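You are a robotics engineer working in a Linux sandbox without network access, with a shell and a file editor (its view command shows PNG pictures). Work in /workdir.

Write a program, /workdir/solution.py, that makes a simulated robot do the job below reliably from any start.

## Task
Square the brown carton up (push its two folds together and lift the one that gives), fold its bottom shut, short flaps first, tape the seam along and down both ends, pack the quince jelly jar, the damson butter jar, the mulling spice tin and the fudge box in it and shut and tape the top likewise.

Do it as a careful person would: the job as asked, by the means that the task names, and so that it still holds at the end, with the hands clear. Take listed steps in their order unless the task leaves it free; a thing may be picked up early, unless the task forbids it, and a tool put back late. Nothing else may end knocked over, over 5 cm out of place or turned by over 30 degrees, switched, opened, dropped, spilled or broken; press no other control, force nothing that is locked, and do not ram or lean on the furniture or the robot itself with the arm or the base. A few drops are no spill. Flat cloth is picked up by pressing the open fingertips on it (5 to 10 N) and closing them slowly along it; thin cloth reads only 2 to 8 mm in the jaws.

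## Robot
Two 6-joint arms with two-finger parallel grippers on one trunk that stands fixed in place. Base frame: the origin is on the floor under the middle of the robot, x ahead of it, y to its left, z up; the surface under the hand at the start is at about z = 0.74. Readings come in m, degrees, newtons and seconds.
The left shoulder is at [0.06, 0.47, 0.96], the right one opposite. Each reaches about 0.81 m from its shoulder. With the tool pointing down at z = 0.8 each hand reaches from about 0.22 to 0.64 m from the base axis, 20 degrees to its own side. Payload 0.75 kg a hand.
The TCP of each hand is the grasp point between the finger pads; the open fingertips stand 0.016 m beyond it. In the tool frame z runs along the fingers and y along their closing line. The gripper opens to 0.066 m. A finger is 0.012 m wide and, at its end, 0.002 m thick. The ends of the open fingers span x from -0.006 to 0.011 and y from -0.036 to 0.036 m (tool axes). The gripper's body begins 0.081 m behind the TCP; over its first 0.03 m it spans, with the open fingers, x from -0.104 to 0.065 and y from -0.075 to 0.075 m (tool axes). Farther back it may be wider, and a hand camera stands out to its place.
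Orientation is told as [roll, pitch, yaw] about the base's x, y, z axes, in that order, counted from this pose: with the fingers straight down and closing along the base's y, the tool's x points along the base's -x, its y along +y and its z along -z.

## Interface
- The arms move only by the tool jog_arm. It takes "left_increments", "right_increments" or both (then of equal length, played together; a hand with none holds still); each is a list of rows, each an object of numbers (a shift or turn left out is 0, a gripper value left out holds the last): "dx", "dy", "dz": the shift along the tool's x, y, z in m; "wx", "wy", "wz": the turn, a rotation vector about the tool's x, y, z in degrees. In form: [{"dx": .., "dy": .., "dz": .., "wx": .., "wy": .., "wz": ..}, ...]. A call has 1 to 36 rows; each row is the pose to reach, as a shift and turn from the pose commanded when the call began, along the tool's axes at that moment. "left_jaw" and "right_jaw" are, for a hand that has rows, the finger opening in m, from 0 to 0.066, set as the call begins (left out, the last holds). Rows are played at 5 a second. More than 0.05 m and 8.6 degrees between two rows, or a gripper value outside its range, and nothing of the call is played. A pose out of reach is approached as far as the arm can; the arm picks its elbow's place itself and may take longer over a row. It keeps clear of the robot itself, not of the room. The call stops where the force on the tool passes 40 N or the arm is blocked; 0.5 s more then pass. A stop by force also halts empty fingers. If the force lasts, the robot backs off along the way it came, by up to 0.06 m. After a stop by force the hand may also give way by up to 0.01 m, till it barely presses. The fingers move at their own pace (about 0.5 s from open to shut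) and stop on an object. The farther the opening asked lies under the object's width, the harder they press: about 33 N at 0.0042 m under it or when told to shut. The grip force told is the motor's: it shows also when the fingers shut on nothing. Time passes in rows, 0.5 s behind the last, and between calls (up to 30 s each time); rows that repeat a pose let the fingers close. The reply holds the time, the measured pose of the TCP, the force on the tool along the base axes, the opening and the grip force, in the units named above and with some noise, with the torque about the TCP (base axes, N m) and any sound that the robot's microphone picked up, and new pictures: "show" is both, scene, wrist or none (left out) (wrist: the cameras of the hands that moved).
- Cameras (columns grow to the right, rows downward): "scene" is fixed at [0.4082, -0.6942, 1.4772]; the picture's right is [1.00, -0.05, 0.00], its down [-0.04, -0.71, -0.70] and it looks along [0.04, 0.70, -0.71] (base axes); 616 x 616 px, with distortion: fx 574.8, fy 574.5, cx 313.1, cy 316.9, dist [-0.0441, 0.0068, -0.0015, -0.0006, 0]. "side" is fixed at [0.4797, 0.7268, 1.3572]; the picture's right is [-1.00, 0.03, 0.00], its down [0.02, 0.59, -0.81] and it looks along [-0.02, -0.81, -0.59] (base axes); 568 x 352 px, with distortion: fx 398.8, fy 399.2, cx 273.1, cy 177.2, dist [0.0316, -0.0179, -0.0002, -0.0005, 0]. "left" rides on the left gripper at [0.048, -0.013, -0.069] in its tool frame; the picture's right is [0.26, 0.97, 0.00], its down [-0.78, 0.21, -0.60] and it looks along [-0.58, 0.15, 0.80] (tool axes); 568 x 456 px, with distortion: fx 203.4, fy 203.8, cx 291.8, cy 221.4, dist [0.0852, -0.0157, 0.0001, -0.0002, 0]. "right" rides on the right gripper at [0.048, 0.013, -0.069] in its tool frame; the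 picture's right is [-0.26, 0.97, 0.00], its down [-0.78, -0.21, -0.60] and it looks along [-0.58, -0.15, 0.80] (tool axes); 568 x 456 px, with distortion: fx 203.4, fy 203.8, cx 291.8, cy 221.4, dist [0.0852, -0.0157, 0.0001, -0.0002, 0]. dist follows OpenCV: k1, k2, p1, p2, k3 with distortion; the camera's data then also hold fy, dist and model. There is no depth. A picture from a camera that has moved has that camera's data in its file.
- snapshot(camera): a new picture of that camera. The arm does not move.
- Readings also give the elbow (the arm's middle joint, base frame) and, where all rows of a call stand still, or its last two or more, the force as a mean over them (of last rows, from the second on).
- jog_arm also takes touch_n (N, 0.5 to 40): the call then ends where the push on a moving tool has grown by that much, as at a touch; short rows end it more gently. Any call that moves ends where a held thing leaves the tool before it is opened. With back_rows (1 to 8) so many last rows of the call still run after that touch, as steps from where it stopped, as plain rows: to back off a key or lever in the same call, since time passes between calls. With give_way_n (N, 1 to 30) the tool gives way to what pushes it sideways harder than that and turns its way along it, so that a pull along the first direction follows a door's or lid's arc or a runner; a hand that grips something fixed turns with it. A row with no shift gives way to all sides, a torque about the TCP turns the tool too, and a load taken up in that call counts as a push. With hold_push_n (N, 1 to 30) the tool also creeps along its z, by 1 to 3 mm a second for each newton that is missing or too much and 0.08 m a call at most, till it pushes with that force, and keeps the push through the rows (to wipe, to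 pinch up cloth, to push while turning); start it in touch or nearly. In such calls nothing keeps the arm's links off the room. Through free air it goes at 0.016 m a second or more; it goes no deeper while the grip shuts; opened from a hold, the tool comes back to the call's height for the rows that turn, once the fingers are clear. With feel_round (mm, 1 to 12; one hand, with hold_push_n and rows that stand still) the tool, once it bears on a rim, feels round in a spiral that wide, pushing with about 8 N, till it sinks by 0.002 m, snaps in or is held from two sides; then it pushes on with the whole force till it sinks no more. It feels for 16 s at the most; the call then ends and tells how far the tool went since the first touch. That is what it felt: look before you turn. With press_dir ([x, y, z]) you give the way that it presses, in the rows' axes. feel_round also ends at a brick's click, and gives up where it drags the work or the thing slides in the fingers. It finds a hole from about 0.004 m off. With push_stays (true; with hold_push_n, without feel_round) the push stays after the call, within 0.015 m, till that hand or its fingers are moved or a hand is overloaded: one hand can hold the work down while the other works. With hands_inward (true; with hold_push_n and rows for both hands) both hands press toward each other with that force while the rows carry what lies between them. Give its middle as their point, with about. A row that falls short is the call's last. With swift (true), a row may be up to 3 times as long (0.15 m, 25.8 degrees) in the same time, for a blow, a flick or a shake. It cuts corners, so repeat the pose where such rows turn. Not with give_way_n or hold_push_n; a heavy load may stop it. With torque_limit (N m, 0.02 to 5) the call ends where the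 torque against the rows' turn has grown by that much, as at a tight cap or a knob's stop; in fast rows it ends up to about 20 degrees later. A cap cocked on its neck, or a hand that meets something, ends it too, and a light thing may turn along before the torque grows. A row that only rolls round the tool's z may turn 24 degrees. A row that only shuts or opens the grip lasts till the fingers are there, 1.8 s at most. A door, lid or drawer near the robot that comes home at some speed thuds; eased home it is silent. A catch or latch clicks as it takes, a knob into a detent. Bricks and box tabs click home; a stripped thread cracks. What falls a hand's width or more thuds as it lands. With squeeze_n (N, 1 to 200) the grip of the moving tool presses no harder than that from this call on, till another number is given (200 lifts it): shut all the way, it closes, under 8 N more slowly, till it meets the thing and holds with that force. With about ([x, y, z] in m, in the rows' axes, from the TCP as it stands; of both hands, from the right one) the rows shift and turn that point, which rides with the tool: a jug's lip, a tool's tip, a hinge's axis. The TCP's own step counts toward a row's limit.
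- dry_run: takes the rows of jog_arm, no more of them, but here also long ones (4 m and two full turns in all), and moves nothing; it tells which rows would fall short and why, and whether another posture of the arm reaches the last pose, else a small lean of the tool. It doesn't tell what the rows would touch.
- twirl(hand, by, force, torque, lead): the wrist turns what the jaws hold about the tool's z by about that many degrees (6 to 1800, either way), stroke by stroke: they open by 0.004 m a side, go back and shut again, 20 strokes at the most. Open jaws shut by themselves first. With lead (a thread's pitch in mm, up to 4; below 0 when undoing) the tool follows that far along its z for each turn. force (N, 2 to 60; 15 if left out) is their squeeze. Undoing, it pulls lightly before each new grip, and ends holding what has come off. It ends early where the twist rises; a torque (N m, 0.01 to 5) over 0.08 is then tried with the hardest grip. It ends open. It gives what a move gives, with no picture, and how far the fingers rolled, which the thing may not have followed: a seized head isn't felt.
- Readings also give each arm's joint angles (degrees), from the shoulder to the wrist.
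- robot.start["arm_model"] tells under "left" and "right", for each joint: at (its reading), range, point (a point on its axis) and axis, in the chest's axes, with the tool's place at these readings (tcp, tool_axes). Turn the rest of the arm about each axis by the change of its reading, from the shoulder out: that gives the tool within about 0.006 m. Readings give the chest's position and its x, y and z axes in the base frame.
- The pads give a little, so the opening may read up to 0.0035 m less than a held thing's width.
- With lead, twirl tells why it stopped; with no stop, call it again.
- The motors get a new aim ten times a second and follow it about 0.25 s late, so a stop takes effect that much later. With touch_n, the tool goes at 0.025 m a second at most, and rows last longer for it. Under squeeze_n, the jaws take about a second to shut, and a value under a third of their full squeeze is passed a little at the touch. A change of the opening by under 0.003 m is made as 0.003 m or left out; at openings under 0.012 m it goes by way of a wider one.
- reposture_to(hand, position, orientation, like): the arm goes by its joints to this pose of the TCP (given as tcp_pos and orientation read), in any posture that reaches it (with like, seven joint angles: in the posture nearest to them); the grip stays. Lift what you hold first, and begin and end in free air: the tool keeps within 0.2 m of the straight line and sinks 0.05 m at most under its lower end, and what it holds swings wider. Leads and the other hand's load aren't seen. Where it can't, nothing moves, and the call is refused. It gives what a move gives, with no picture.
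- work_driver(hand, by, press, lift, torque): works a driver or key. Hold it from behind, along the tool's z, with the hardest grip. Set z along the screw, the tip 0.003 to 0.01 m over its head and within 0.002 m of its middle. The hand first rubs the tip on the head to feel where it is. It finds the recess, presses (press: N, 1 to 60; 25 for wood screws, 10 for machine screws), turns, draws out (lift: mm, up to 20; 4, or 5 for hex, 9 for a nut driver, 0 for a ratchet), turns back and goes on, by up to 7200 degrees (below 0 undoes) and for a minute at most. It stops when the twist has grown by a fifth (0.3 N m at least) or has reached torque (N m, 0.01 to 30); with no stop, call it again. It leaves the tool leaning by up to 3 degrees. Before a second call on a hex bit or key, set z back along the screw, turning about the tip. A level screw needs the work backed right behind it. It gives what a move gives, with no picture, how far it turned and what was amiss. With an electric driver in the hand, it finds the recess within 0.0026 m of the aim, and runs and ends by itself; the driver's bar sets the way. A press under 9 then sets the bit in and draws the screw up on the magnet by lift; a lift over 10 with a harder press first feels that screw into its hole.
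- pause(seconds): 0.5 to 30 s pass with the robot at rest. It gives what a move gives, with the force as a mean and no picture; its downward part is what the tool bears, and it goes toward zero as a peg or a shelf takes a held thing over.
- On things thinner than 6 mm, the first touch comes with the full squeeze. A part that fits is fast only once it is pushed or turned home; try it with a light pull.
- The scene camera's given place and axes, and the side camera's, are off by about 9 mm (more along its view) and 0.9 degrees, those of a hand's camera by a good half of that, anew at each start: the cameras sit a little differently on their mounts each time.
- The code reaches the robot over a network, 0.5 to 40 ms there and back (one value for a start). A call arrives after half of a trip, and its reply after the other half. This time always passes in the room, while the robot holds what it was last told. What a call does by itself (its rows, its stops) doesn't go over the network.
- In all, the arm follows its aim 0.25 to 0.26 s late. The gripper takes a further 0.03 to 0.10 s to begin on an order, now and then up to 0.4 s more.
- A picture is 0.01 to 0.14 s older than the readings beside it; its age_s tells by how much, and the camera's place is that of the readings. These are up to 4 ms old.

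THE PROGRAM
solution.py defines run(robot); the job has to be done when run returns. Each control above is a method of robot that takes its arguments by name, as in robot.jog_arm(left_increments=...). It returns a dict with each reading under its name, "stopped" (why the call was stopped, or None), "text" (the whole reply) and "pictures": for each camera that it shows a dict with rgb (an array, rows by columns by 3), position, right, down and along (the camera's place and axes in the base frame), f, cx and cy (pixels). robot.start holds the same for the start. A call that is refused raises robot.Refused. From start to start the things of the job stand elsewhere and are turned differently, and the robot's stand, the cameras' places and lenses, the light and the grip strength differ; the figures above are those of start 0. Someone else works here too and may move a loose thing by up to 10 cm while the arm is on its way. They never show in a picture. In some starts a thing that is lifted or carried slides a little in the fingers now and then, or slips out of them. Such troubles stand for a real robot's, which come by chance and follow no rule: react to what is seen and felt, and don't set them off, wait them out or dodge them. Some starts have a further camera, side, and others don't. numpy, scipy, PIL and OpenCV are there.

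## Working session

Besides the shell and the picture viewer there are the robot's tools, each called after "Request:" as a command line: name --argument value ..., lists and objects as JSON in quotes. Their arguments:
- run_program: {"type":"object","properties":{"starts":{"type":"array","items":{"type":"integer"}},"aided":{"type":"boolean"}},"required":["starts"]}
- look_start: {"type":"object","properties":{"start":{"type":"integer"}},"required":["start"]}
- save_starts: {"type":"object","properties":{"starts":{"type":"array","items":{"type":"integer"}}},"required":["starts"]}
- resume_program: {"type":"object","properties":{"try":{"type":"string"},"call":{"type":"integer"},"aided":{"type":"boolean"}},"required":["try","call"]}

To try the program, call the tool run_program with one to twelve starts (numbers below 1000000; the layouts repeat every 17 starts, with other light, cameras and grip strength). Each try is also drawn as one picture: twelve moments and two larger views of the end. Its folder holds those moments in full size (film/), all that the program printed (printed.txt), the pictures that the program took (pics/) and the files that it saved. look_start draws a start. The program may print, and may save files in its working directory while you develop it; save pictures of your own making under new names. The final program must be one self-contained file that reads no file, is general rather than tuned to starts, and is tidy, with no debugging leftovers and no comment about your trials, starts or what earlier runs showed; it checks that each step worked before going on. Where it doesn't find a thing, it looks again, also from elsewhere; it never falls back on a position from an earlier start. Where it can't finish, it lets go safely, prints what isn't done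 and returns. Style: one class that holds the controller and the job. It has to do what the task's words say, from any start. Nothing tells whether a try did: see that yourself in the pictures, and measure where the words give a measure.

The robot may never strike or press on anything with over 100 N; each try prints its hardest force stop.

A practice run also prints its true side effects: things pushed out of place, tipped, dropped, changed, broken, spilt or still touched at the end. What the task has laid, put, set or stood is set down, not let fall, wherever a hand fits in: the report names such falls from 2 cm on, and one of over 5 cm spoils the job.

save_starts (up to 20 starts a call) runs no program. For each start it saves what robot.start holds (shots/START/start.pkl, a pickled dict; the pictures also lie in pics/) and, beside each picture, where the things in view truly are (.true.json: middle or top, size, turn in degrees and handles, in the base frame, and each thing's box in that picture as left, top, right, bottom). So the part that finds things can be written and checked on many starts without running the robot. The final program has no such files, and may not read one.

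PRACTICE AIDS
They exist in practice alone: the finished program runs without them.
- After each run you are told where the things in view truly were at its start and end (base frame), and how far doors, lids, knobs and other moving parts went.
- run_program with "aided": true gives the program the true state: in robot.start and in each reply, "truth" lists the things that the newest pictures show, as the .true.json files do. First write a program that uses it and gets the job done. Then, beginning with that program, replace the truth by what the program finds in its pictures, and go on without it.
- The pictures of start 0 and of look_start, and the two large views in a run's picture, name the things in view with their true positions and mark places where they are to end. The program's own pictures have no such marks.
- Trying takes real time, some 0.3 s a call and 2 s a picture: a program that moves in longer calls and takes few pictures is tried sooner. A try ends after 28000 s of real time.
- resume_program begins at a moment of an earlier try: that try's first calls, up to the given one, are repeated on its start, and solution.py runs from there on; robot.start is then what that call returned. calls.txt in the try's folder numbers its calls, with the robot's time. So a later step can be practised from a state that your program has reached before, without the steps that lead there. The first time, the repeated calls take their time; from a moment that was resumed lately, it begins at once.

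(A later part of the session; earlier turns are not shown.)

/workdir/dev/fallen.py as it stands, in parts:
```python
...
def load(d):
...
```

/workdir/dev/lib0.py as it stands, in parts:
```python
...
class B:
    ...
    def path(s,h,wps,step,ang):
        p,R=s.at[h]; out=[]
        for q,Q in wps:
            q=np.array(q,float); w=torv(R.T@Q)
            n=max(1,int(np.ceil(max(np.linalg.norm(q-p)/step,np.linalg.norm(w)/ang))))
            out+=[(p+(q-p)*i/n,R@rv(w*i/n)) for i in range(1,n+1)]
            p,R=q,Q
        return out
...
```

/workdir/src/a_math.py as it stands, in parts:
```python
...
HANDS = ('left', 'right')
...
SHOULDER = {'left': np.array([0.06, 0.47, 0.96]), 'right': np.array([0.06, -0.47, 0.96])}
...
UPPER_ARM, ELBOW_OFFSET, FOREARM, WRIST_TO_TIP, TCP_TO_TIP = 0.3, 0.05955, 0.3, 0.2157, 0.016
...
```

Request:
run_program --starts '[617,626,615,634,643,632]' --aided true

```text
start 617: the program ran to its end; ended at 737 s after 657 calls; force stops 0; side effects: none; picture: runs/091_start617/film.png
truly, at the start (base frame, m): brown carton middle [0.42, -0.14, 0.742], turned -90.0 degrees; quince jelly jar middle [0.538, 0.287, 0.784], turned -96.0 degrees; brown carton inside top [0.375, -0.14, 0.818], turned -90.0 degrees; damson butter jar middle [0.519, 0.199, 0.784], turned -96.0 degrees; mulling spice tin middle [0.44, 0.308, 0.773], turned -110.0 degrees; fudge box middle [0.422, 0.22, 0.766], turned -99.0 degrees; brown carton left bottom flap middle [0.335, -0.105, 0.748], turned to 0.0 degrees (shut 90.0, open 0.0); brown carton front bottom flap middle [0.331, -0.14, 0.742], turned to 0.0 degrees (shut 90.0, open 0.0); brown carton left wall middle [0.42, -0.105, 0.748], turned to 2.0 degrees (shut 90.0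, open 0.0); brown carton left top flap middle [0.505, -0.105, 0.748], turned to 0.0 degrees (shut 90.0, open 0.0); brown carton front top flap middle [0.509, -0.14, 0.742], turned to 0.0 degrees (shut 90.0, open 0.0); brown carton back bottom flap middle [0.331, -0.29, 0.751], turned to 0.0 degrees (shut 90.0, open 0.0); brown carton back wall middle [0.42, -0.29, 0.751], turned to 178.0 degrees (shut 90.0, open 0.0); brown carton right wall middle [0.42, -0.325, 0.744], turned to 2.0 degrees (shut 90.0, open 0.0); brown carton back top flap middle [0.509, -0.29, 0.751], turned to 0.0 degrees (shut 90.0, open 0.0); brown carton right top flap middle [0.505, -0.325, 0.744], turned to -0.0 degrees (shut 90.0, open 0.0)
truly, at the end (base frame, m): brown carton middle [0.333, -0.133, 0.795], turned -180.0 degrees; quince jelly jar middle [0.325, -0.025, 0.78], turned -17.0 degrees; damson butter jar middle [0.266, -0.056, 0.784], turned 115.0 degrees; mulling spice tin middle [0.324, -0.09, 0.769], turned -177.0 degrees; fudge box middle [0.39, -0.068, 0.767], turned 179.0 degrees; brown carton back top flap middle [0.332, 0.052, 0.865], turned to -53.7 degrees (shut 90.0, open 0.0); brown carton front top flap middle [0.333, -0.164, 0.867], turned to -56.2 degrees (shut 90.0, open 0.0); brown carton left top flap middle [0.444, -0.054, 0.878], turned to 0.0 degrees (shut 90.0, open 0.0); brown carton back wall middle [0.332, 0.02, 0.792], turned to 90.1 degrees (shut 90.0, open 0.0); brown carton right top flap middle [0.22, -0.056, 0.878], turned to -0.0 degrees (shut 90.0, open 0.0); brown carton left wall middle [0.444, -0.055, 0.793], turned to 89.9 degrees (shut 90.0, open 0.0); brown carton right wall middle [0.22, -0.057, 0.793], turned to 89.9 degrees (shut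 90.0, open 0.0); brown carton back bottom flap middle [0.332, -0.018, 0.742], turned to 90.2 degrees (shut 90.0, open 0.0); brown carton front bottom flap middle [0.333, -0.096, 0.743], turned to 89.2 degrees (shut 90.0, open 0.0); brown carton left bottom flap middle [0.406, -0.056, 0.747], turned to 89.9 degrees (shut 90.0, open 0.0); brown carton right bottom flap middle [0.259, -0.058, 0.747], turned to 89.9 degrees (shut 90.0, open 0.0)
truly, parts that move: brown carton left bottom flap turns from 90 (shut) to 0 (open) degrees: 0 at the start, 0 to 103.7 on the way, 89.9 at the end; brown carton front bottom flap turns from 90 (shut) to 0 (open) degrees: 0 at the start, -6 to 90.3 on the way, 89.2 at the end; brown carton left wall turns from 90 (shut) to 0 (open) degrees: 2 at the start, 2 to 135 on the way, 89.9 at the end; brown carton left top flap turns from 90 (shut) to 0 (open) degrees: 0 at the start, 0 to 0 on the way, 0 at the end; brown carton front top flap turns from 90 (shut) to 0 (open) degrees: 0 at the start, -112.7 to 5 on the way, -56.2 at the end; brown carton back bottom flap turns from 90 (shut) to 0 (open) degrees: 0 at the start, -1.5 to 90.3 on the way, 90.2 at the end; brown carton back wall turns from 90 (shut) to 0 (open) degrees: 178 at the start, 45 to 178 on the way, 90.1 at the end; brown carton right wall turns from 90 (shut) to 0 (open) degrees: 2 at the start, 2 to 135 on the way, 89.9 at the end
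Trying again, as the fallen quince jar slipped out of the fingers

start 626: the program ran to its end; ended at 270 s after 214 calls; force stops 0; side effects: none; picture: runs/091_start626/film.png
truly, at the start (base frame, m): brown carton middle [0.47, -0.14, 0.742], turned -90.0 degrees; quince jelly jar middle [0.399, 0.205, 0.784], turned 94.0 degrees; brown carton inside top [0.425, -0.14, 0.818], turned -90.0 degrees; damson butter jar middle [0.402, 0.295, 0.784], turned 94.0 degrees; mulling spice tin middle [0.499, 0.203, 0.773], turned 80.0 degrees; fudge box middle [0.502, 0.293, 0.766], turned 91.0 degrees; brown carton left bottom flap middle [0.385, -0.105, 0.748], turned to 0.0 degrees (shut 90.0, open 0.0); brown carton front bottom flap middle [0.381, -0.14, 0.742], turned to 0.0 degrees (shut 90.0, open 0.0); brown carton left wall middle [0.47, -0.105, 0.748], turned to 2.0 degrees (shut 90.0, open 0.0); brown carton back bottom flap middle [0.381, -0.29, 0.751], turned to 0.0 degrees (shut 90.0, open 0.0); brown carton back wall middle [0.47, -0.29, 0.751], turned to 178.0 degrees (shut 90.0, open 0.0); brown carton left top flap middle [0.555, -0.105, 0.748], turned to 0.0 degrees (shut 90.0, open 0.0); brown carton front top flap middle [0.559, -0.14, 0.742], turned to 0.0 degrees (shut 90.0, open 0.0); preserves board middle [0.45, 0.249, 0.744], turned 88.0 degrees; brown carton back top flap middle [0.559, -0.29, 0.751], turned to 0.0 degrees (shut 90.0, open 0.0)
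truly, at the end (base frame, m): brown carton middle [0.384, -0.197, 0.866], turned -17.0 degrees; quince jelly jar middle [0.399, 0.205, 0.784], turned 94.0 degrees; brown carton inside top [0.406, -0.124, 0.911], turned -17.0 degrees; damson butter jar middle [0.402, 0.295, 0.784], turned 94.0 degrees; mulling spice tin middle [0.499, 0.203, 0.773], turned 80.0 degrees; fudge box middle [0.502, 0.293, 0.766], turned 91.0 degrees; red tape gun middle [0.54, -0.571, 0.769], turned 8.0 degrees; brown carton left bottom flap middle [0.338, -0.104, 0.913], turned to 90.0 degrees (shut 90.0, open 0.0); brown carton back bottom flap middle [0.422, -0.088, 0.917], turned to 90.3 degrees (shut 90.0, open 0.0); brown carton left wall middle [0.302, -0.092, 0.866], turned to 87.8 degrees (shut 90.0, open 0.0); brown carton front bottom flap middle [0.395, -0.161, 0.917], turned to 90.2 degrees (shut 90.0, open 0.0); brown carton back wall middle [0.434, -0.052, 0.866], turned to 92.2 degrees (shut 90.0, open 0.0); brown carton right bottom flap middle [0.479, -0.145, 0.913], turned to 90.0 degrees (shut 90.0, open 0.0); brown carton left top flap middle [0.302, -0.092, 0.782], turned to 0.0 degrees (shut 90.0, open 0.0); brown carton right wall middle [0.516, -0.157, 0.866], turned to 87.8 degrees (shut 90.0, open 0.0); brown carton back top flap middle [0.433, -0.053, 0.778], turned to 1.4 degrees (shut 90.0, open 0.0)
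truly, parts that move: brown carton left bottom flap turns from 90 (shut) to 0 (open) degrees: 0 at the start, 0 to 103.7 on the way, 90 at the end; brown carton front bottom flap turns from 90 (shut) to 0 (open) degrees: 0 at the start, -5.6 to 90.3 on the way, 90.2 at the end; brown carton left wall turns from 90 (shut) to 0 (open) degrees: 2 at the start, 2 to 135 on the way, 87.8 at the end; brown carton back bottom flap turns from 90 (shut) to 0 (open) degrees: 0 at the start, -1.5 to 90.3 on the way, 90.3 at the end; brown carton back wall turns from 90 (shut) to 0 (open) degrees: 178 at the start, 45 to 178 on the way, 92.2 at the end; brown carton left top flap turns from 90 (shut) to 0 (open) degrees: 0 at the start, 0 to 0 on the way, 0 at the end; brown carton front top flap turns from 90 (shut) to 0 (open) degrees: 0 at the start, 0 to 4.9 on the way, 1.2 at the end; brown carton back top flap turns from 90 (shut) to 0 (open) degrees: 0 at the start, -1.2 to 2.5 on the way, 1.4 at the end

start 615: the program ran to its end; ended at 677 s after 607 calls; force stops 0; side effects: none; picture: runs/091_start615/film.png
truly, at the start (base frame, m): brown carton middle [0.37, -0.19, 0.742], turned -90.0 degrees; quince jelly jar middle [0.373, 0.185, 0.784], turned 82.0 degrees; brown carton inside top [0.325, -0.19, 0.818], turned -90.0 degrees; damson butter jar middle [0.395, 0.272, 0.784], turned 82.0 degrees; mulling spice tin middle [0.47, 0.161, 0.773], turned 68.0 degrees; fudge box middle [0.492, 0.248, 0.766], turned 79.0 degrees; brown carton left wall middle [0.37, -0.155, 0.748], turned to 2.0 degrees (shut 90.0, open 0.0); brown carton left bottom flap middle [0.285, -0.155, 0.748], turned to 0.0 degrees (shut 90.0, open 0.0); brown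 carton front bottom flap middle [0.281, -0.19, 0.742], turned to 0.0 degrees (shut 90.0, open 0.0); brown carton left top flap middle [0.455, -0.155, 0.748], turned to 0.0 degrees (shut 90.0, open 0.0); brown carton front top flap middle [0.459, -0.19, 0.742], turned to 0.0 degrees (shut 90.0, open 0.0); brown carton back wall middle [0.37, -0.34, 0.751], turned to 178.0 degrees (shut 90.0, open 0.0); preserves board middle [0.432, 0.216, 0.744], turned 76.0 degrees; brown carton back bottom flap middle [0.281, -0.34, 0.751], turned to 0.0 degrees (shut 90.0, open 0.0); brown carton back top flap middle [0.459, -0.34, 0.751], turned to 0.0 degrees (shut 90.0, open 0.0); brown carton right wall middle [0.37, -0.375, 0.744], turned to 2.0 degrees (shut 90.0, open 0.0)
truly, at the end (base frame, m): brown carton middle [0.344, -0.128, 0.792], turned -179.0 degrees; quince jelly jar middle [0.339, -0.016, 0.78], turned 27.0 degrees; damson butter jar middle [0.275, -0.048, 0.783], turned -68.0 degrees; mulling spice tin middle [0.34, -0.087, 0.769], turned 16.0 degrees; fudge box middle [0.41, -0.066, 0.765], turned 2.0 degrees; brown carton back top flap middle [0.342, 0.056, 0.866], turned to -53.2 degrees (shut 90.0, open 0.0); brown carton front top flap middle [0.345, -0.16, 0.865], turned to -54.9 degrees (shut 90.0, open 0.0); brown carton left top flap middle [0.455, -0.05, 0.877], turned to 0.0 degrees (shut 90.0, open 0.0); brown carton right top flap middle [0.231, -0.053, 0.877], turned to -0.0 degrees (shut 90.0, open 0.0); brown carton back wall middle [0.342, 0.025, 0.792], turned to 90.5 degrees (shut 90.0, open 0.0); brown carton left wall middle [0.455, -0.05, 0.792], turned to 89.5 degrees (shut 90.0, open 0.0); brown carton right wall middle [0.231,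 -0.052, 0.792], turned to 89.5 degrees (shut 90.0, open 0.0); brown carton back bottom flap middle [0.342, -0.013, 0.742], turned to 90.2 degrees (shut 90.0, open 0.0); brown carton front bottom flap middle [0.344, -0.09, 0.742], turned to 90.2 degrees (shut 90.0, open 0.0); brown carton left bottom flap middle [0.417, -0.051, 0.746], turned to 89.9 degrees (shut 90.0, open 0.0); brown carton right bottom flap middle [0.27, -0.052, 0.746], turned to 89.9 degrees (shut 90.0, open 0.0)
truly, parts that move: brown carton left wall turns from 90 (shut) to 0 (open) degrees: 2 at the start, 2 to 135 on the way, 89.5 at the end; brown carton left bottom flap turns from 90 (shut) to 0 (open) degrees: 0 at the start, 0 to 103.1 on the way, 89.9 at the end; brown carton front bottom flap turns from 90 (shut) to 0 (open) degrees: 0 at the start, -7 to 90.3 on the way, 90.2 at the end; brown carton left top flap turns from 90 (shut) to 0 (open) degrees: 0 at the start, 0 to 0 on the way, 0 at the end; brown carton front top flap turns from 90 (shut) to 0 (open) degrees: 0 at the start, -109.9 to 5.6 on the way, -54.9 at the end; brown carton back wall turns from 90 (shut) to 0 (open) degrees: 178 at the start, 45 to 178 on the way, 90.5 at the end; brown carton back bottom flap turns from 90 (shut) to 0 (open) degrees: 0 at the start, -1.4 to 90.3 on the way, 90.2 at the end; brown carton back top flap turns from 90 (shut) to 0 (open) degrees: 0 at the start, -106.8 to 1.6 on the way, -53.2 at the end
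Trying again, as the damson jar slipped out of the fingers

start 634: the program ran to its end; ended at 669 s after 609 calls; force stops 0; side effects: none; picture: runs/091_start634/film.png
truly, at the start (base frame, m): brown carton middle [0.42, -0.14, 0.742], turned -90.0 degrees; quince jelly jar middle [0.538, 0.287, 0.784], turned -96.0 degrees; brown carton inside top [0.375, -0.14, 0.818], turned -90.0 degrees; damson butter jar middle [0.519, 0.199, 0.784], turned -96.0 degrees; mulling spice tin middle [0.44, 0.308, 0.773], turned -110.0 degrees; fudge box middle [0.422, 0.22, 0.766], turned -99.0 degrees; preserves board middle [0.48, 0.254, 0.744], turned -102.0 degrees; brown carton left bottom flap middle [0.335, -0.105, 0.748], turned to 0.0 degrees (shut 90.0, open 0.0); brown carton front bottom flap middle [0.331, -0.14, 0.742], turned to 0.0 degrees (shut 90.0, open 0.0); brown carton left wall middle [0.42, -0.105, 0.748], turned to 2.0 degrees (shut 90.0, open 0.0); brown carton back bottom flap middle [0.331, -0.29, 0.751], turned to 0.0 degrees (shut 90.0, open 0.0); brown carton left top flap middle [0.505, -0.105, 0.748], turned to 0.0 degrees (shut 90.0, open 0.0); brown carton back wall middle [0.42, -0.29, 0.751], turned to 178.0 degrees (shut 90.0, open 0.0); brown carton front top flap middle [0.509, -0.14, 0.742], turned to 0.0 degrees (shut 90.0, open 0.0); brown carton back top flap middle [0.509, -0.29, 0.751], turned to 0.0 degrees (shut 90.0, open 0.0)
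truly, at the end (base frame, m): brown carton middle [0.337, -0.132, 0.792], turned -179.0 degrees; quince jelly jar middle [0.33, -0.018, 0.78], turned -29.0 degrees; damson butter jar middle [0.271, -0.05, 0.783], turned 115.0 degrees; mulling spice tin middle [0.331, -0.086, 0.769], turned -177.0 degrees; fudge box middle [0.399, -0.065, 0.765], turned -180.0 degrees; brown carton front top flap middle [0.337, -0.163, 0.865], turned to -54.0 degrees (shut 90.0, open 0.0); brown carton back top flap middle [0.33, 0.052, 0.866], turned to -52.8 degrees (shut 90.0, open 0.0); brown carton left top flap middle [0.445, -0.054, 0.877], turned to 0.0 degrees (shut 90.0, open 0.0); brown carton back wall middle [0.33, 0.022, 0.792], turned to 92.2 degrees (shut 90.0, open 0.0); brown carton right top flap middle [0.222, -0.056, 0.877], turned to -0.0 degrees (shut 90.0, open 0.0); brown carton left wall middle [0.445, -0.054, 0.792], turned to 87.8 degrees (shut 90.0, open 0.0); brown carton right wall middle [0.222, -0.056, 0.792], turned to 87.8 degrees (shut 90.0, open 0.0); brown carton front bottom flap middle [0.337, -0.094, 0.742], turned to 90.2 degrees (shut 90.0, open 0.0); brown carton back bottom flap middle [0.331, -0.017, 0.742], turned to 90.2 degrees (shut 90.0, open 0.0); brown carton left bottom flap middle [0.407, -0.056, 0.746], turned to 89.9 degrees (shut 90.0, open 0.0); brown carton right bottom flap middle [0.26, -0.055, 0.746], turned to 89.9 degrees (shut 90.0, open 0.0)
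truly, parts that move: brown carton left bottom flap turns from 90 (shut) to 0 (open) degrees: 0 at the start, 0 to 104.6 on the way, 89.9 at the end; brown carton front bottom flap turns from 90 (shut) to 0 (open) degrees: 0 at the start, -6.3 to 90.3 on the way, 90.2 at the end; brown carton left wall turns from 90 (shut) to 0 (open) degrees: 2 at the start, 2 to 135 on the way, 87.8 at the end; brown carton back bottom flap turns from 90 (shut) to 0 (open) degrees: 0 at the start, -2.3 to 90.3 on the way, 90.2 at the end; brown carton left top flap turns from 90 (shut) to 0 (open) degrees: 0 at the start, 0 to 0 on the way, 0 at the end; brown carton back wall turns from 90 (shut) to 0 (open) degrees: 178 at the start, 45 to 178 on the way, 92.2 at the end; brown carton front top flap turns from 90 (shut) to 0 (open) degrees: 0 at the start, -108.7 to 6 on the way, -54 at the end; brown carton back top flap turns from 90 (shut) to 0 (open) degrees: 0 at the start, -106.6 to 1.9 on the way, -52.8 at the end

start 643: the program ran to its end; ended at 519 s after 452 calls; force stops 0; side effects: none; picture: runs/091_start643/film.png
truly, at the start (base frame, m): quince jelly jar middle [0.399, 0.205, 0.784], turned 94.0 degrees; brown carton inside top [0.425, -0.14, 0.818], turned -90.0 degrees; damson butter jar middle [0.402, 0.295, 0.784], turned 94.0 degrees; mulling spice tin middle [0.499, 0.202, 0.773], turned 80.0 degrees; fudge box middle [0.502, 0.292, 0.766], turned 91.0 degrees; brown carton left bottom flap middle [0.385, -0.105, 0.748], turned to 0.0 degrees (shut 90.0, open 0.0); brown carton front bottom flap middle [0.381, -0.14, 0.742], turned to 0.0 degrees (shut 90.0, open 0.0); brown carton left wall middle [0.47, -0.105, 0.748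], turned to 2.0 degrees (shut 90.0, open 0.0); brown carton back bottom flap middle [0.381, -0.29, 0.751], turned to 0.0 degrees (shut 90.0, open 0.0); brown carton left top flap middle [0.555, -0.105, 0.748], turned to 0.0 degrees (shut 90.0, open 0.0); brown carton front top flap middle [0.559, -0.14, 0.742], turned to 0.0 degrees (shut 90.0, open 0.0); brown carton back wall middle [0.47, -0.29, 0.751], turned to 178.0 degrees (shut 90.0, open 0.0); brown carton right bottom flap middle [0.385, -0.325, 0.744], turned to -0.0 degrees (shut 90.0, open 0.0); brown carton right wall middle [0.47, -0.325, 0.744], turned to 2.0 degrees (shut 90.0, open 0.0); brown carton back top flap middle [0.559, -0.29, 0.751], turned to 0.0 degrees (shut 90.0, open 0.0); brown carton right top flap middle [0.555, -0.325, 0.744], turned to -0.0 degrees (shut 90.0, open 0.0)
truly, at the end (base frame, m): brown carton middle [0.376, -0.107, 0.792], turned -180.0 degrees; quince jelly jar middle [0.372, 0.002, 0.78], turned 44.0 degrees; damson butter jar middle [0.31, -0.029, 0.783], turned -59.0 degrees; mulling spice tin middle [0.372, -0.064, 0.769], turned 21.0 degrees; fudge box middle [0.439, -0.049, 0.765], turned -1.0 degrees; brown carton back top flap middle [0.375, 0.078, 0.865], turned to -54.1 degrees (shut 90.0, open 0.0); brown carton front top flap middle [0.376, -0.138, 0.865], turned to -54.4 degrees (shut 90.0, open 0.0); brown carton left top flap middle [0.487, -0.03, 0.877], turned to 0.0 degrees (shut 90.0, open 0.0); brown carton back wall middle [0.375, 0.047, 0.792], turned to 90.1 degrees (shut 90.0, open 0.0); brown carton right top flap middle [0.264, -0.03, 0.877], turned to -0.0 degrees (shut 90.0, open 0.0); brown carton left wall middle [0.487, -0.03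, 0.792], turned to 89.9 degrees (shut 90.0, open 0.0); brown carton right wall middle [0.264, -0.03, 0.792], turned to 89.9 degrees (shut 90.0, open 0.0); brown carton back bottom flap middle [0.375, 0.009, 0.742], turned to 90.2 degrees (shut 90.0, open 0.0); brown carton front bottom flap middle [0.376, -0.068, 0.742], turned to 90.2 degrees (shut 90.0, open 0.0); preserves board middle [0.451, 0.249, 0.744], turned 88.0 degrees; brown carton left bottom flap middle [0.449, -0.03, 0.746], turned to 89.9 degrees (shut 90.0, open 0.0)
truly, parts that move: brown carton left bottom flap turns from 90 (shut) to 0 (open) degrees: 0 at the start, 0 to 106.1 on the way, 89.9 at the end; brown carton front bottom flap turns from 90 (shut) to 0 (open) degrees: 0 at the start, -5.4 to 90.3 on the way, 90.2 at the end; brown carton left wall turns from 90 (shut) to 0 (open) degrees: 2 at the start, 2 to 135 on the way, 89.9 at the end; brown carton back bottom flap turns from 90 (shut) to 0 (open) degrees: 0 at the start, -1.5 to 90.3 on the way, 90.2 at the end; brown carton left top flap turns from 90 (shut) to 0 (open) degrees: 0 at the start, 0 to 0 on the way, 0 at the end; brown carton front top flap turns from 90 (shut) to 0 (open) degrees: 0 at the start, -108.5 to 4.7 on the way, -54.4 at the end; brown carton back wall turns from 90 (shut) to 0 (open) degrees: 178 at the start, 45 to 178 on the way, 90.1 at the end; brown carton right bottom flap turns from 90 (shut) to 0 (open) degrees: -0 at the start, -0 to 108.4 on the way, 89.9 at the end
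Trying again, as the fudge box slipped out of the fingers
Trying again, as the fallen quince jar is no longer under the hand

start 632: the program ran to its end; ended at 731 s after 665 calls; force stops 0; side effects: none; picture: runs/091_start632/film.png
truly, at the start (base frame, m): brown carton middle [0.37, -0.19, 0.742], turned -90.0 degrees; quince jelly jar middle [0.373, 0.185, 0.784], turned 82.0 degrees; brown carton inside top [0.325, -0.19, 0.818], turned -90.0 degrees; damson butter jar middle [0.395, 0.272, 0.784], turned 82.0 degrees; mulling spice tin middle [0.47, 0.161, 0.773], turned 68.0 degrees; fudge box middle [0.492, 0.248, 0.766], turned 79.0 degrees; preserves board middle [0.432, 0.216, 0.744], turned 76.0 degrees; brown carton left bottom flap middle [0.285, -0.155, 0.748], turned to 0.0 degrees (shut 90.0, open 0.0); brown carton left wall middle [0.37, -0.155, 0.748], turned to 2.0 degrees (shut 90.0, open 0.0); brown carton front bottom flap middle [0.281, -0.19, 0.742], turned to 0.0 degrees (shut 90.0, open 0.0); brown carton left top flap middle [0.455, -0.155, 0.748], turned to 0.0 degrees (shut 90.0, open 0.0); brown carton back bottom flap middle [0.281, -0.34, 0.751], turned to 0.0 degrees (shut 90.0, open 0.0); brown carton back wall middle [0.37, -0.34, 0.751], turned to 178.0 degrees (shut 90.0, open 0.0); brown carton front top flap middle [0.459, -0.19, 0.742], turned to 0.0 degrees (shut 90.0, open 0.0); brown carton right bottom flap middle [0.285, -0.375, 0.744], turned to -0.0 degrees (shut 90.0, open 0.0); brown carton right wall middle [0.37, -0.375, 0.744], turned to 2.0 degrees (shut 90.0, open 0.0)
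truly, at the end (base frame, m): brown carton middle [0.34, -0.131, 0.792], turned -179.0 degrees; quince jelly jar middle [0.336, -0.021, 0.78], turned 47.0 degrees; damson butter jar middle [0.275, -0.051, 0.783], turned 156.0 degrees; mulling spice tin middle [0.337, -0.086, 0.769], turned 16.0 degrees; fudge box middle [0.408, -0.07, 0.765], turned 1.0 degrees; brown carton back top flap middle [0.338, 0.053, 0.866], turned to -52.8 degrees (shut 90.0, open 0.0); brown carton front top flap middle [0.341, -0.162, 0.865], turned to -55.3 degrees (shut 90.0, open 0.0); brown carton left top flap middle [0.451, -0.053, 0.877], turned to 0.0 degrees (shut 90.0, open 0.0); brown carton back wall middle [0.338, 0.023, 0.792], turned to 90.3 degrees (shut 90.0, open 0.0); brown carton right top flap middle [0.227, -0.055, 0.877], turned to -0.0 degrees (shut 90.0, open 0.0); brown carton left wall middle [0.451, -0.053, 0.792], turned to 89.7 degrees (shut 90.0, open 0.0); brown carton right wall middle [0.227, -0.055, 0.792], turned to 89.7 degrees (shut 90.0, open 0.0); brown carton back bottom flap middle [0.339, -0.015, 0.742], turned to 90.2 degrees (shut 90.0, open 0.0); brown carton front bottom flap middle [0.34, -0.093, 0.742], turned to 90.2 degrees (shut 90.0, open 0.0); brown carton left bottom flap middle [0.413, -0.053, 0.746], turned to 89.9 degrees (shut 90.0, open 0.0); preserves board middle [0.433, 0.216, 0.744], turned 76.0 degrees
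truly, parts that move: brown carton left bottom flap turns from 90 (shut) to 0 (open) degrees: 0 at the start, 0 to 105.9 on the way, 89.9 at the end; brown carton left wall turns from 90 (shut) to 0 (open) degrees: 2 at the start, 2 to 135 on the way, 89.7 at the end; brown carton front bottom flap turns from 90 (shut) to 0 (open) degrees: 0 at the start, -6.6 to 90.3 on the way, 90.2 at the end; brown carton left top flap turns from 90 (shut) to 0 (open) degrees: 0 at the start, 0 to 0 on the way, 0 at the end; brown carton back bottom flap turns from 90 (shut) to 0 (open) degrees: 0 at the start, -1.5 to 90.3 on the way, 90.2 at the end; brown carton back wall turns from 90 (shut) to 0 (open) degrees: 178 at the start, 45 to 178 on the way, 90.3 at the end; brown carton front top flap turns from 90 (shut) to 0 (open) degrees: 0 at the start, -111 to 5 on the way, -55.3 at the end; brown carton right bottom flap turns from 90 (shut) to 0 (open) degrees: -0 at the start, -0 to 109.9 on the way, 89.9 at the end
Trying again, as the damson jar slipped out of the fingers
```

```bash
cd /workdir; tail -40 runs/091_start626/out.txt | cut -c1-260; for s in 617 615 634 643 632; do grep -hE "BAD|=== END|FAILED" runs/091_start$s/out.txt | cut -c1-150; done
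```

```text
   seat#25 [ 6. -0. -1.  4. 19. 13.]  roller[-130    1  -16]/[11  0  2] l56 k-2
[187] steer_roller:1597 t=236.4 S(408,-126,866) A-17 t90 sk2 F90 L90 N90 R90 |r e=[-6  3  3] F=[-8 11 -9] w=24 HEARD rip roller[-129    2  -15]/[15  0  7] l55 k-2
   seat#26 [ 6. -1. -1.  3. 22. 14.]  roller[-129    2  -15]/[ 9 -9  1] l55 k-2
[189] steer_roller:1597 t=238.1 S(408,-126,866) A-17 t90 sk2 F90 L90 N90 R90 |r e=[-6  4  0] F=[-4  3  4] w=24 HEARD rip roller[-130   -1  -33]/[11 -7  3] l54 k-3
   seat#27 [ 6. -1. -0.  1. 22. 13.]  roller[-129   -1  -33]/[ 10 -10   2] l55 k-2
[191] steer_roller:1597 t=239.8 S(408,-126,866) A-17 t90 sk2 F90 L90 N90 R90 |r e=[-6  3  1] F=[-5  3  3] w=24 HEARD rip roller[-130   -1  -46]/[ 11 -10   2] l54 k-3
   seat#28 [ 6. -1. -1.  2. 23. 14.]  roller[-130   -1  -46]/[  9 -11   1] l54 k-3
[193] cut_tape:1605 t=241.3 S(409,-123,866) A-17 t90 sk2 F90 L90 N90 R90 |r e=[-6  2  3] F=[-7 13 -5] w=25 HEARD snap roller[-132   20  -48]/[ 12 -10   1] l42 k7
[194] lift_gun:1511 t=242.7 S(409,-124,866) A-17 t90 sk2 F90 L90 N90 R90 |r e=[ 2 -2  0] F=[  3   2 -12] w=21 roller[-147   15  -20]/[ -9 -15 -11] l42 k6
[195] lift_gun:1512 t=247.2 S(409,-124,866) A-17 t90 sk2 F90 L90 N90 R90 |l e=[ 1  1 -1] F=[ 0  1 -9] w=40 |r e=[ 2  2 -2] F=[-10   1 -13] w=21 roller[  -3 -152   79]/[-18 -15  -2] l20 k4
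   see#29 ag[101  26  37   0] 0.3s [ 413 -124] A-17 sk2 fl[90 88 90 87] ERR[4 1 0 0][ 0 -3  0 -3]
=== 6 put back and check call=199 t=247.2 W=401
[201] lay_gun_down:1478 t=257.3 S(409,-124,866) A-17 t90 sk2 L90 N90 R90 |r e=[-1  0 -2] F=[-24   6 -12] w=20 G[0.617, -0.556, 0.967] y7.0 t42
[202] lay_gun_down:1481 t=261.0 S(409,-124,866) A-17 t90 sk2 L90 N90 R90 |r e=[ 0 -1  2] F=[ 4 -1  2] w=20 G[0.54, -0.568, 0.777] y9.0 t4
[203] lay_gun_down:1482 t=263.2 S(409,-124,866) A-17 t90 sk2 L90 N90 R90 |r e=[ 0 -1  1] F=[ 6 -2  0] w=66
[204] put_gun_back:1486 t=265.1 S(409,-124,866) A-17 t90 sk2 L90 N90 R90 |r e=[-1  0 -3] F=[-2  1 -8] w=66
   refine#30  tap[ 547 -568]ERR[7 3]1 1.38
[206] strip_is_whole:1614 t=265.1 S(409,-124,866) A-17 t90 sk2 L90 N90 R90 |l e=[0 2 6] F=[ 3 -4 -2] w=40 |r e=[-1  0 -3] F=[-2  1 -8] w=66
=== FAILED self.end_view), swing=True)
    ~~~~~~~~~^^^^^^^^^^^^^^^^^^^^^^^^^^^^^^^^^^^^^^^^
  File "solution.py", line 2045, in move
    try: super().move(*a, **k)
         ~~~~~~~~~~~~^^^^^^^^^
  File "solution.py", line 560, in move
    paths, planned, count = self.plan(targets, step, hold, swing)
                            ~~~~~~~~~^^^^^^^^^^^^^^^^^^^^^^^^^^^^
  File "solution.py", line 546, in plan
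    paths = {hand: draw(hand, poses if isinstance(poses, list) else [poses], step)
                   ~~~~^^^^^^^^^^^^^^^^^^^^^^^^^^^^^^^^^^^^^^^^^^^^^^^^^^^^^^^^^^^
  File "solution.py", line 516, in swinging_path
    change, shift = self.reach(hand, pose, None) - joints, pose[0] - point
                    ~~~~~~~~~~^^^^^^^^^^^^^^^^^^
  File "solution.py", line 499, in reach
    raise RuntimeError(f'a place is out of the {hand} arm\'s reach')
RuntimeError: a place is out of the right arm's reach

[211] back_off:1036 t=267.2 S(409,-124,866) A-17 t90 sk2 F90 L90 N90 R90 |r e=[ 0  0 -1] F=[ 1  0 -6] w=66
[212] back_off:1038 t=268.1 S(409,-124,866) A-17 t90 sk2 F90 L90 N90 R90 |r e=[ 0  1 -3] F=[ 0  0 -8] w=66
[213] back_off:1036 t=269.4 S(409,-124,866) A-17 t90 sk2 F90 L90 N90 R90 |l e=[-1  2  6] F=[ 0  0 -4] w=66
[214] back_off:1038 t=270.1 S(409,-124,866) A-17 t90 sk2 F90 L90 N90 R90 |l e=[-2  1  2] F=[-2  4 -9] w=66
=== END 736.4
=== END 677.0
=== END 668.6
   BAD jar
=== END 518.9
=== END 731.1
```

View /workdir/runs/091_start626/film.png

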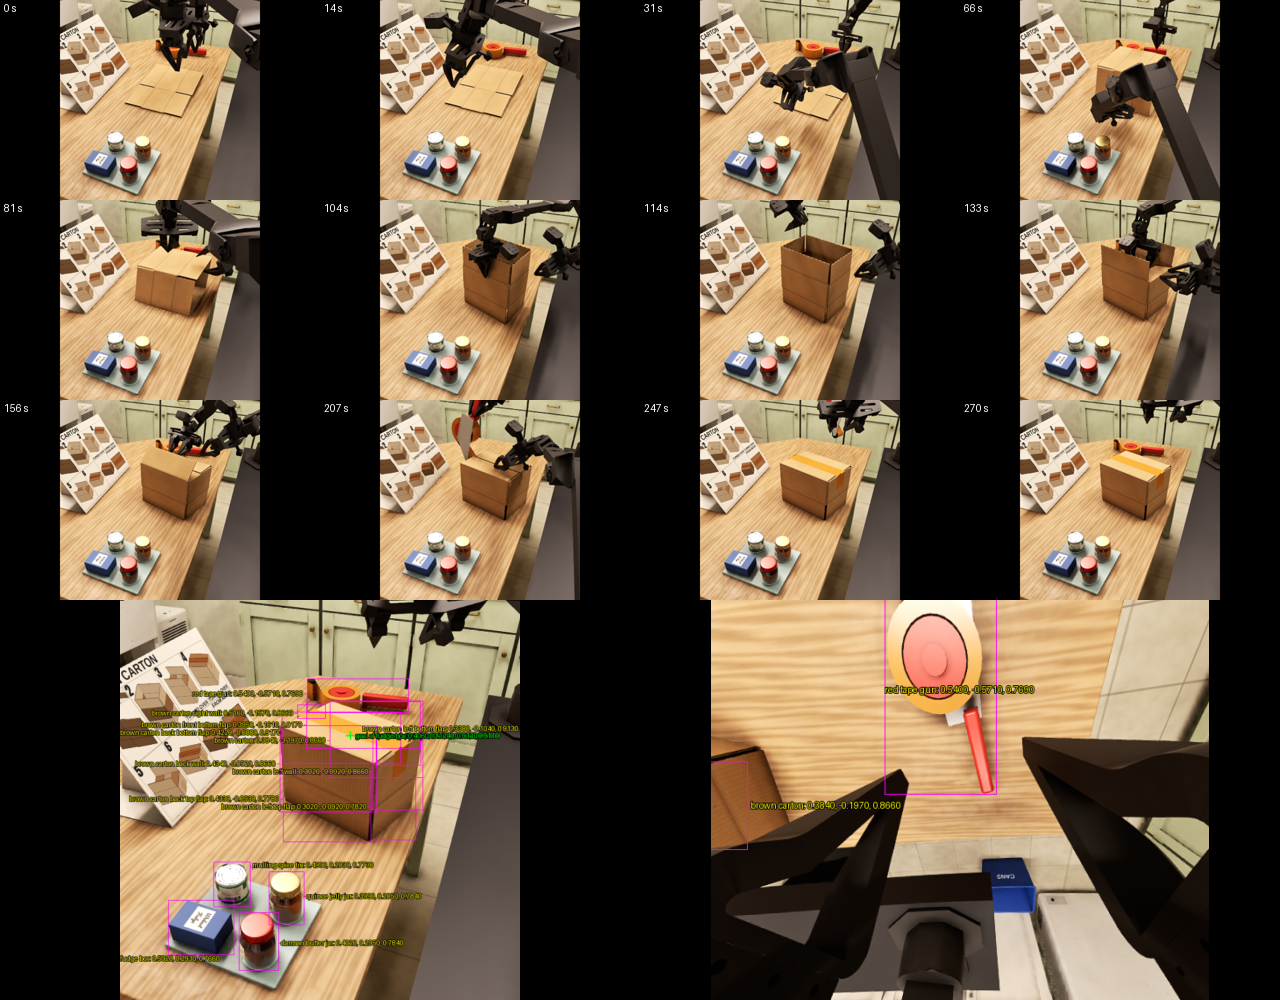

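```bash
cd /workdir/src; cat fake2.py | cut -c1-240; ls ../runs | sed 's/_.*//' | uniq -c | tail -32 | tr '\n' ' '
```

```text
"offline reach and clearance check of solution.py with an ideal robot"
import sys,os,json,pickle,importlib.util,numpy as np
sys.path.insert(0,'/workdir/dev'); import geo
from scipy.spatial import cKDTree
sp=importlib.util.spec_from_file_location('sol','/workdir/solution.py'); S=importlib.util.module_from_spec(sp); sp.loader.exec_module(S)
from scipy.spatial.transform import Rotation as Rot
np.set_printoptions(precision=3,suppress=True,linewidth=200)
GUN={0:(.543,-.572,-13),1:(.472,-.578,21),4:(.427,-.459,17)}
try: GUN.update({int(k):v for k,v in json.load(open('/workdir/src/guns.json')).items()})
except FileNotFoundError: pass
class Fake:
    def __init__(s,k):
        s.start=pickle.load(open(f'/workdir/shots/{k}/start.pkl','rb'))
    def snapshot(s,camera): return {'pictures':{camera:{}}}
class Job(getattr(S,"Exp",S.Watched)):
    def setup(s,k):
        s.k=k; s.warn={}; T={}
        for c in ('scene','side','left','right'):
            try:
                for t in json.load(open(f'/workdir/shots/{k}/pics/000_{c}.true.json'))['things']: T[t['name']]=t
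            except FileNotFoundError: pass
        s.T0=T; s.w={h:.066 for h in S.HANDS}; s.t=0; s.cx=T['brown carton']['centre'][0]; s.opened=False
    def flag(s,what,v):
        f=sys._getframe(1)
        while f.f_code.co_name in ('move','carry','drag','grip','feel','commands','flag','plan','<dictcomp>'): f=f.f_back
        key=(s.first,f.f_code.co_name,f.f_lineno,what); s.warn[key]=min(s.warn.get(key,1e9),round(v))
    def pose(s,h):
        if not hasattr(s,'goal'): return s.read_pose(h)
        return (s.goal[h][0]+[0,.012,0],s.goal[h][1]) if h=='right' and s.first==1 and s.goal[h][0][2]>.8 else s.goal[h]
    def lag(s,h): return np.array([0,0,-.01*(s.first in (5,16) and (S.rot_z(-s.turn)@(s.goal[h][0]-s.at(0,0,0)))[0]<-.16)])
    def read_joints(s,h): return s.joints[h] if hasattr(s,'joints') else super().read_joints(h)
    def width(s,h): return {2:.003,3:.003,8:.003,14:.003,4:.022,15:.022}.get(s.first,.052)
    def feel(s,steps,tries):
        n=1
        s.move(**{h:(s.goal[h][0]+(2 if s.first==1 else 4)*d,s.goal[h][1]) for h,d in steps.items()}); s.t+=2.5; return s.first<9
    def squeeze(s,lag): s.t+=3; return -.01
    def call(s,control,**a):
        s.n+=1; s.log.append({})
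        if control=='jog_arm':
            for h in S.HANDS:
                if h+'_jaw' in a: s.w[h]=a[h+'_jaw']
                if h+'_increments' in a:
                    r=np.array([[0]*6]+[list(x.values()) for x in a[h+'_increments']]); n=len(r)-1
                    assert np.linalg.norm(np.diff(r[:,:3],axis=0),axis=1).max()<.05,'row too long '+str(np.linalg.norm(np.diff(r[:,:3],axis=0),axis=1))+str(s.joints[h])
                    R=Rot.from_rotvec(r[:,3:],degrees=True); assert np.degrees((R[:-1].inv()*R[1:]).magnitude()).max()<8.6,'row turns too far'
            s.t+=n*.2+.55
            if s.first in (5,16) and 'right_increments' in a:
                r=s.roller(); f=sys._getframe(1)
                while f.f_code.co_name=='move': f=f.f_back
                s.rips=0 if f.f_code.co_name=='lift_gun' else s.rips+(abs(r[0])<.107 and r[2]<.02 and (r[0]>0 or r[2]<-.04 or f.f_code.co_name=='steer_roller' or -.025<r[2]<-.019))+3*(f.f_code.co_name=='tape_seam'); s.most_rips=max(s.most_r
        if control=='reposture_to': s.t+=2.5
        s.reading['time']=round(s.t,1); return {}
    def reach(s,h,pose,near):
        q=S.inverse(h,pose,near)
        if q is None:
            import lib0
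            raise RuntimeError(f'{h} {pose[0]} z{pose[1][:,2]} q={lib0.ik(h,pose[0]-.016*pose[1][:,2],pose[1],near)}')
        return q
    def commands(s,h,path):
        r=super().commands(h,path); Q=np.array([s.joints[h]]+[c[1] for c in r]); s.cur=getattr(s,'cur',{}); s.cur[h]=path
        if s.first:
            m=np.abs(np.diff(Q,axis=0)).max()
            if m>19: s.flag(h+' fast joint',-m)
        m=np.minimum(Q-S.JOINT_RANGE[:,0],S.JOINT_RANGE[:,1]-Q)
        if m.min()<0: s.flag(h+f' limit q{m.min(0).argmin()+1}',m.min())
        if Q[:,2].min()<24: s.flag(h+' stretched',Q[:,2].min())
        if np.abs(Q[:,4]).min()<12: s.flag(h+' wrist straight',np.abs(Q[:,4]).min())
        G=geo.hand(s.w[h])-[0,0,.016]; body=G[G[:,2]<-.05]
        for p,R in path:
            P=p+body@R.T
            d=P[:,2].min()-.74
            if d<.015: s.flag(h+' table',d*1000)
            d=np.hypot(np.maximum(P[:,0]-.18,0),np.maximum(P[:,2]-.833,0)).min()
            if d<.02: s.flag(h+' platform',d*1000)
            m=(np.abs(P[:,1]-s.T0['brown carton']['centre'][1]-.05)<.28)&(P[:,2]<1.05)
            d=((s.cx+.17-P[m,0])*.906+(P[m,2]-.74)*.42).min() if m.any() else 1
            if d<.02: s.flag(h+' leaflet',d*1000)
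            P=p+G@R.T
            if h=='left' and s.first in (11,12) and any(sys._getframe(i).f_code.co_name in ('pick','stand_jar_up') for i in range(3,8)):
                U=(P-s.at(0,0,0))@S.rot_z(s.turn); d=np.linalg.norm(np.maximum(np.c_[np.abs(U[:,0])-.112,U[:,1]-.142,U[:,2]-.048],0),axis=1).min()
                if d<.015: s.flag(h+' flap',d*1000)
            if s.gun is not None and s.first not in (4,5,6,15,16,17):
                U=(P-s.gun[0])@S.rot_z(s.gun[1])
                d=min(np.linalg.norm(np.maximum(np.abs(U-c)-e,0),axis=1).min() for c,e in (([-.085,-.0165,-.004],[.07,.012,.018]),([.11,-.03,0],[.043,.032,.027])));d=min(d,np.hypot(np.maximum(np.linalg.norm(U[:,:2]-[.0345,.009],axis=1)-.053
                if d<.015: s.flag(h+' gun',d*1000)
            for n,(c,y) in s.goods.items():
                if s.first>=9 and (n.endswith(list(S.GOODS)[s.first-9 if s.first<13 else 0]) or 'JAR' in os.environ): continue
                d=np.hypot(np.maximum(np.linalg.norm(P[:,:2]-c,axis=1)-(.036 if n[0]=='f' else .027),0),np.maximum(P[:,2]-.748-S.GOODS[n],0)).min()
                if d<.012: s.flag(h+' '+n,d*1000)
        return r
    def move(s,*a,**k):
        s.cur={}; old=dict(s.goal); S.CartonPacker.move(s,*a,**k)
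        n=max(len(v) for v in s.cur.values()); P={h:s.cur.get(h,[old[h]]*n) for h in S.HANDS}
        for i in range(n):
            C=[P[h][i][0]+(geo.hand(s.w[h])-[0,0,.016])@P[h][i][1].T for h in S.HANDS]
            d=cKDTree(C[0]).query(C[1])[0].min()
            if d<.03: s.flag('hands',d*1000)
    def view_of(s,name,p): return {'name':name}
    def calibrate_mount(s,v): pass
    def see_carton(s,*a,**k):
        if s.first==0: s.centre,s.turn=np.array(s.T0['brown carton']['centre'][:2]),0
        if s.first==1 and 'square_up' in [sys._getframe(i).f_code.co_name for i in (4,)]: s.skew=-25
        if s.first==13 and s.turn<-20 and 'A' in os.environ: s.centre,s.turn=s.top_place[0]+[.02,-.01],float(os.environ['A'])
        if s.first==2 and s.skew==5: s.skew=2
        return True
    def see_goods(s,v): s.goods={k:(np.array(s.T0[n]['centre'][:2]),s.T0[n]['yaw']) for k,n in S.TRUE_NAME.items()}; return True
    def see_good(s,n):
        if 'CROWD' in os.environ and s.first==9:
            p,y=s.goods[n]; m=s.middle_of_goods(); d=S.rot_z(float(os.environ['CROWD']))[:2,:2]@(m-p); s.goods[n]=(p+.034*d/np.linalg.norm(d),y)
            g=s.choose_grasp(n); t=np.degrees(np.arctan2(*(p-S.SHOULDER['left'][:2])[::-1])); print(f'[{g[0]-t:.0f} {g[1]} room {1000*s.finger_room(n,*g):.0f}]',end='')
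        return True
    def keep_in_sight(s,n): pass
    def pack(s,name,*a):
        if 'FALL' in os.environ and name==os.environ.get('JAR','damson')+' jar' and name in s.goods:
            g=np.random.default_rng(s.k+100*int(os.environ['FALL'])); d=float(os.environ.get('D',.06))*S.rot_z(g.uniform(0,360))[:2,0]; s.goods[name]=s.goods[name][0]+d,g.uniform(0,360)
            if 'UP' not in os.environ: s.goods[S.FALLEN[name]]=s.goods.pop(name)
        S.CartonPacker.pack(s,name,*a)
    def tape_tint(s,v,p): return np.ones(3)
    def see_packed(s,*a): return True
    def see_gun(s,*a):
        c=s.T0['brown carton']['centre']; g=GUN.get(s.k,(c[0]+.06,max(c[1]-.43,-.62),5)); s.gun=(np.array([g[0],g[1],.769]),g[2]); return True
    def see_gun_in_hand(s): s.gun_seat=S.GUN_SEAT+np.r_[0,0,0,eval(os.environ.get('SEAT','0,0,0'))]*(s.first in (5,16) and s.roller()[0]<-.12)
    def retry(s,a,r,tries=3): return a()
    def check_shut(s):
        super().check_shut()
        if s.first==5: s.centre=s.at(float(os.environ.get('DA',.035)),0,0)[:2]
    def shoot(s,*a): return [{}]*2 if a==S.HANDS else []
os.makedirs('/tmp/fk',exist_ok=True); os.chdir('/tmp/fk'); W={}
for k in map(int,sys.argv[1:] or range(17)):
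    j=Job(Fake(k)); j.setup(k)
    try: j.work(); print(k,'ok',round(j.t),end='; ')
    except Exception as e:
        import traceback; tb=[f for f in traceback.extract_tb(e.__traceback__) if f.name not in ('move','commands','reach','work','swinging_path','<module>','call')]
        print(k,'FAIL step',j.first,str(e)[:120],[(f.name,f.lineno) for f in tb][-3:])
    for key,v in j.warn.items(): W.setdefault(key,[]).append((k,v))
print()
for key in sorted(W):
    if key[0]<int(os.environ.get('FROM',0)): continue
    v=W[key]; print(*key,':',' '.join(f'{a}:{b}' for a,b in v) if len(v)<6 else f'{len(v)} layouts, worst {min(v,key=lambda x:x[1])}')
     12 057      12 058       6 059      12 060       6 061      12 062      12 063       4 067       1 068       1 069       4 070       3 071       3 072       1 073      12 074       1 075      12 076      12 077       1 078      12 079       1 080      12 081       8 082      12 083      12 084       1 085       1 086       1 087       1 088      10 089      10 090       6 091 
```

```bash
cd /workdir; grep -l "out of the .* arm" runs/0[6-9]*/printed.txt runs/0[6-9]*/out.txt 2>/dev/null | tr '\n' ' '; cat > /tmp/margin.py <<'E'
import glob,pickle,sys,collections,numpy as np
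sys.path.insert(0,'/workdir/src')
from a_math import *
M=collections.defaultdict(list)
for f in sorted(glob.glob('/workdir/runs/0[789]*/log.pkl')):
    try: L=pickle.load(open(f,'rb'))
    except Exception: continue
    per={}
    for e in L:
        if 'goal' not in e: continue
        for h in HANDS:
            p,a=e['goal'][h]; r=np.linalg.norm(p-WRIST_TO_TIP*a[:,2]-SHOULDER[h])
            k=(e['at'][0],h); per[k]=max(per.get(k,0),r)
    for k,v in per.items(): M[k].append(v)
for k,v in sorted(M.items(),key=lambda kv:-max(kv[1]))[:30]:
    v=np.array(v); print(k,len(v),np.round(1000*np.percentile(v,[50,90,100])))
E
python3 /tmp/margin.py
```

```text
runs/072_start210/printed.txt runs/072_start343/printed.txt runs/072_start347/printed.txt runs/089_start608/printed.txt runs/089_start612/printed.txt runs/090_start625/printed.txt runs/071_start347/out.txt runs/072_start210/out.txt runs/072_start343/out.txt runs/072_start347/out.txt runs/089_start608/out.txt runs/089_start612/out.txt runs/090_start625/out.txt runs/091_start626/out.txt ('square_up', 'left') 104 [526. 585. 604.]
('lift_tube', 'left') 99 [526. 585. 604.]
('strip_is_whole', 'right') 45 [554. 591. 600.]
('fold_short_flaps', 'right') 100 [573. 592. 599.]
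('stand_up', 'right') 99 [579. 594. 598.]
('hover', 'left') 46 [517. 564. 598.]
('pick', 'left') 97 [496. 564. 598.]
('back_off', 'left') 62 [517. 582. 596.]
('free_short_flaps', 'left') 3 [588. 590. 590.]
('place', 'left') 96 [583. 586. 590.]
('tip', 'left') 25 [533. 581. 589.]
('hold_beside_seam', 'left') 97 [569. 576. 589.]
('fold_short_flaps', 'left') 100 [523. 535. 588.]
('lay_gun_down', 'right') 96 [504. 570. 585.]
('spread_flaps', 'left') 93 [554. 573. 584.]
('slide_to_lane', 'left') 93 [548. 567. 584.]
('tape_far_wall', 'right') 97 [536. 559. 584.]
('shear_square', 'right') 99 [565. 579. 583.]
('take_gun', 'left') 96 [560. 570. 582.]
('stroke', 'left') 97 [561. 570. 582.]
('tape_far_wall', 'left') 97 [561. 570. 582.]
('tape_seam', 'left') 97 [563. 570. 582.]
('hold_seam', 'left') 96 [559. 570. 582.]
('take_gun', 'right') 96 [495. 562. 577.]
('squeeze', 'left') 93 [544. 562. 575.]
('leave_flaps', 'left') 10 [502. 555. 575.]
('shift_sideways', 'left') 88 [483. 547. 574.]
('stroke', 'right') 97 [534. 554. 572.]
('tape_near_wall', 'left') 97 [556. 566. 570.]
('cut_tape', 'left') 97 [556. 566. 570.]
```

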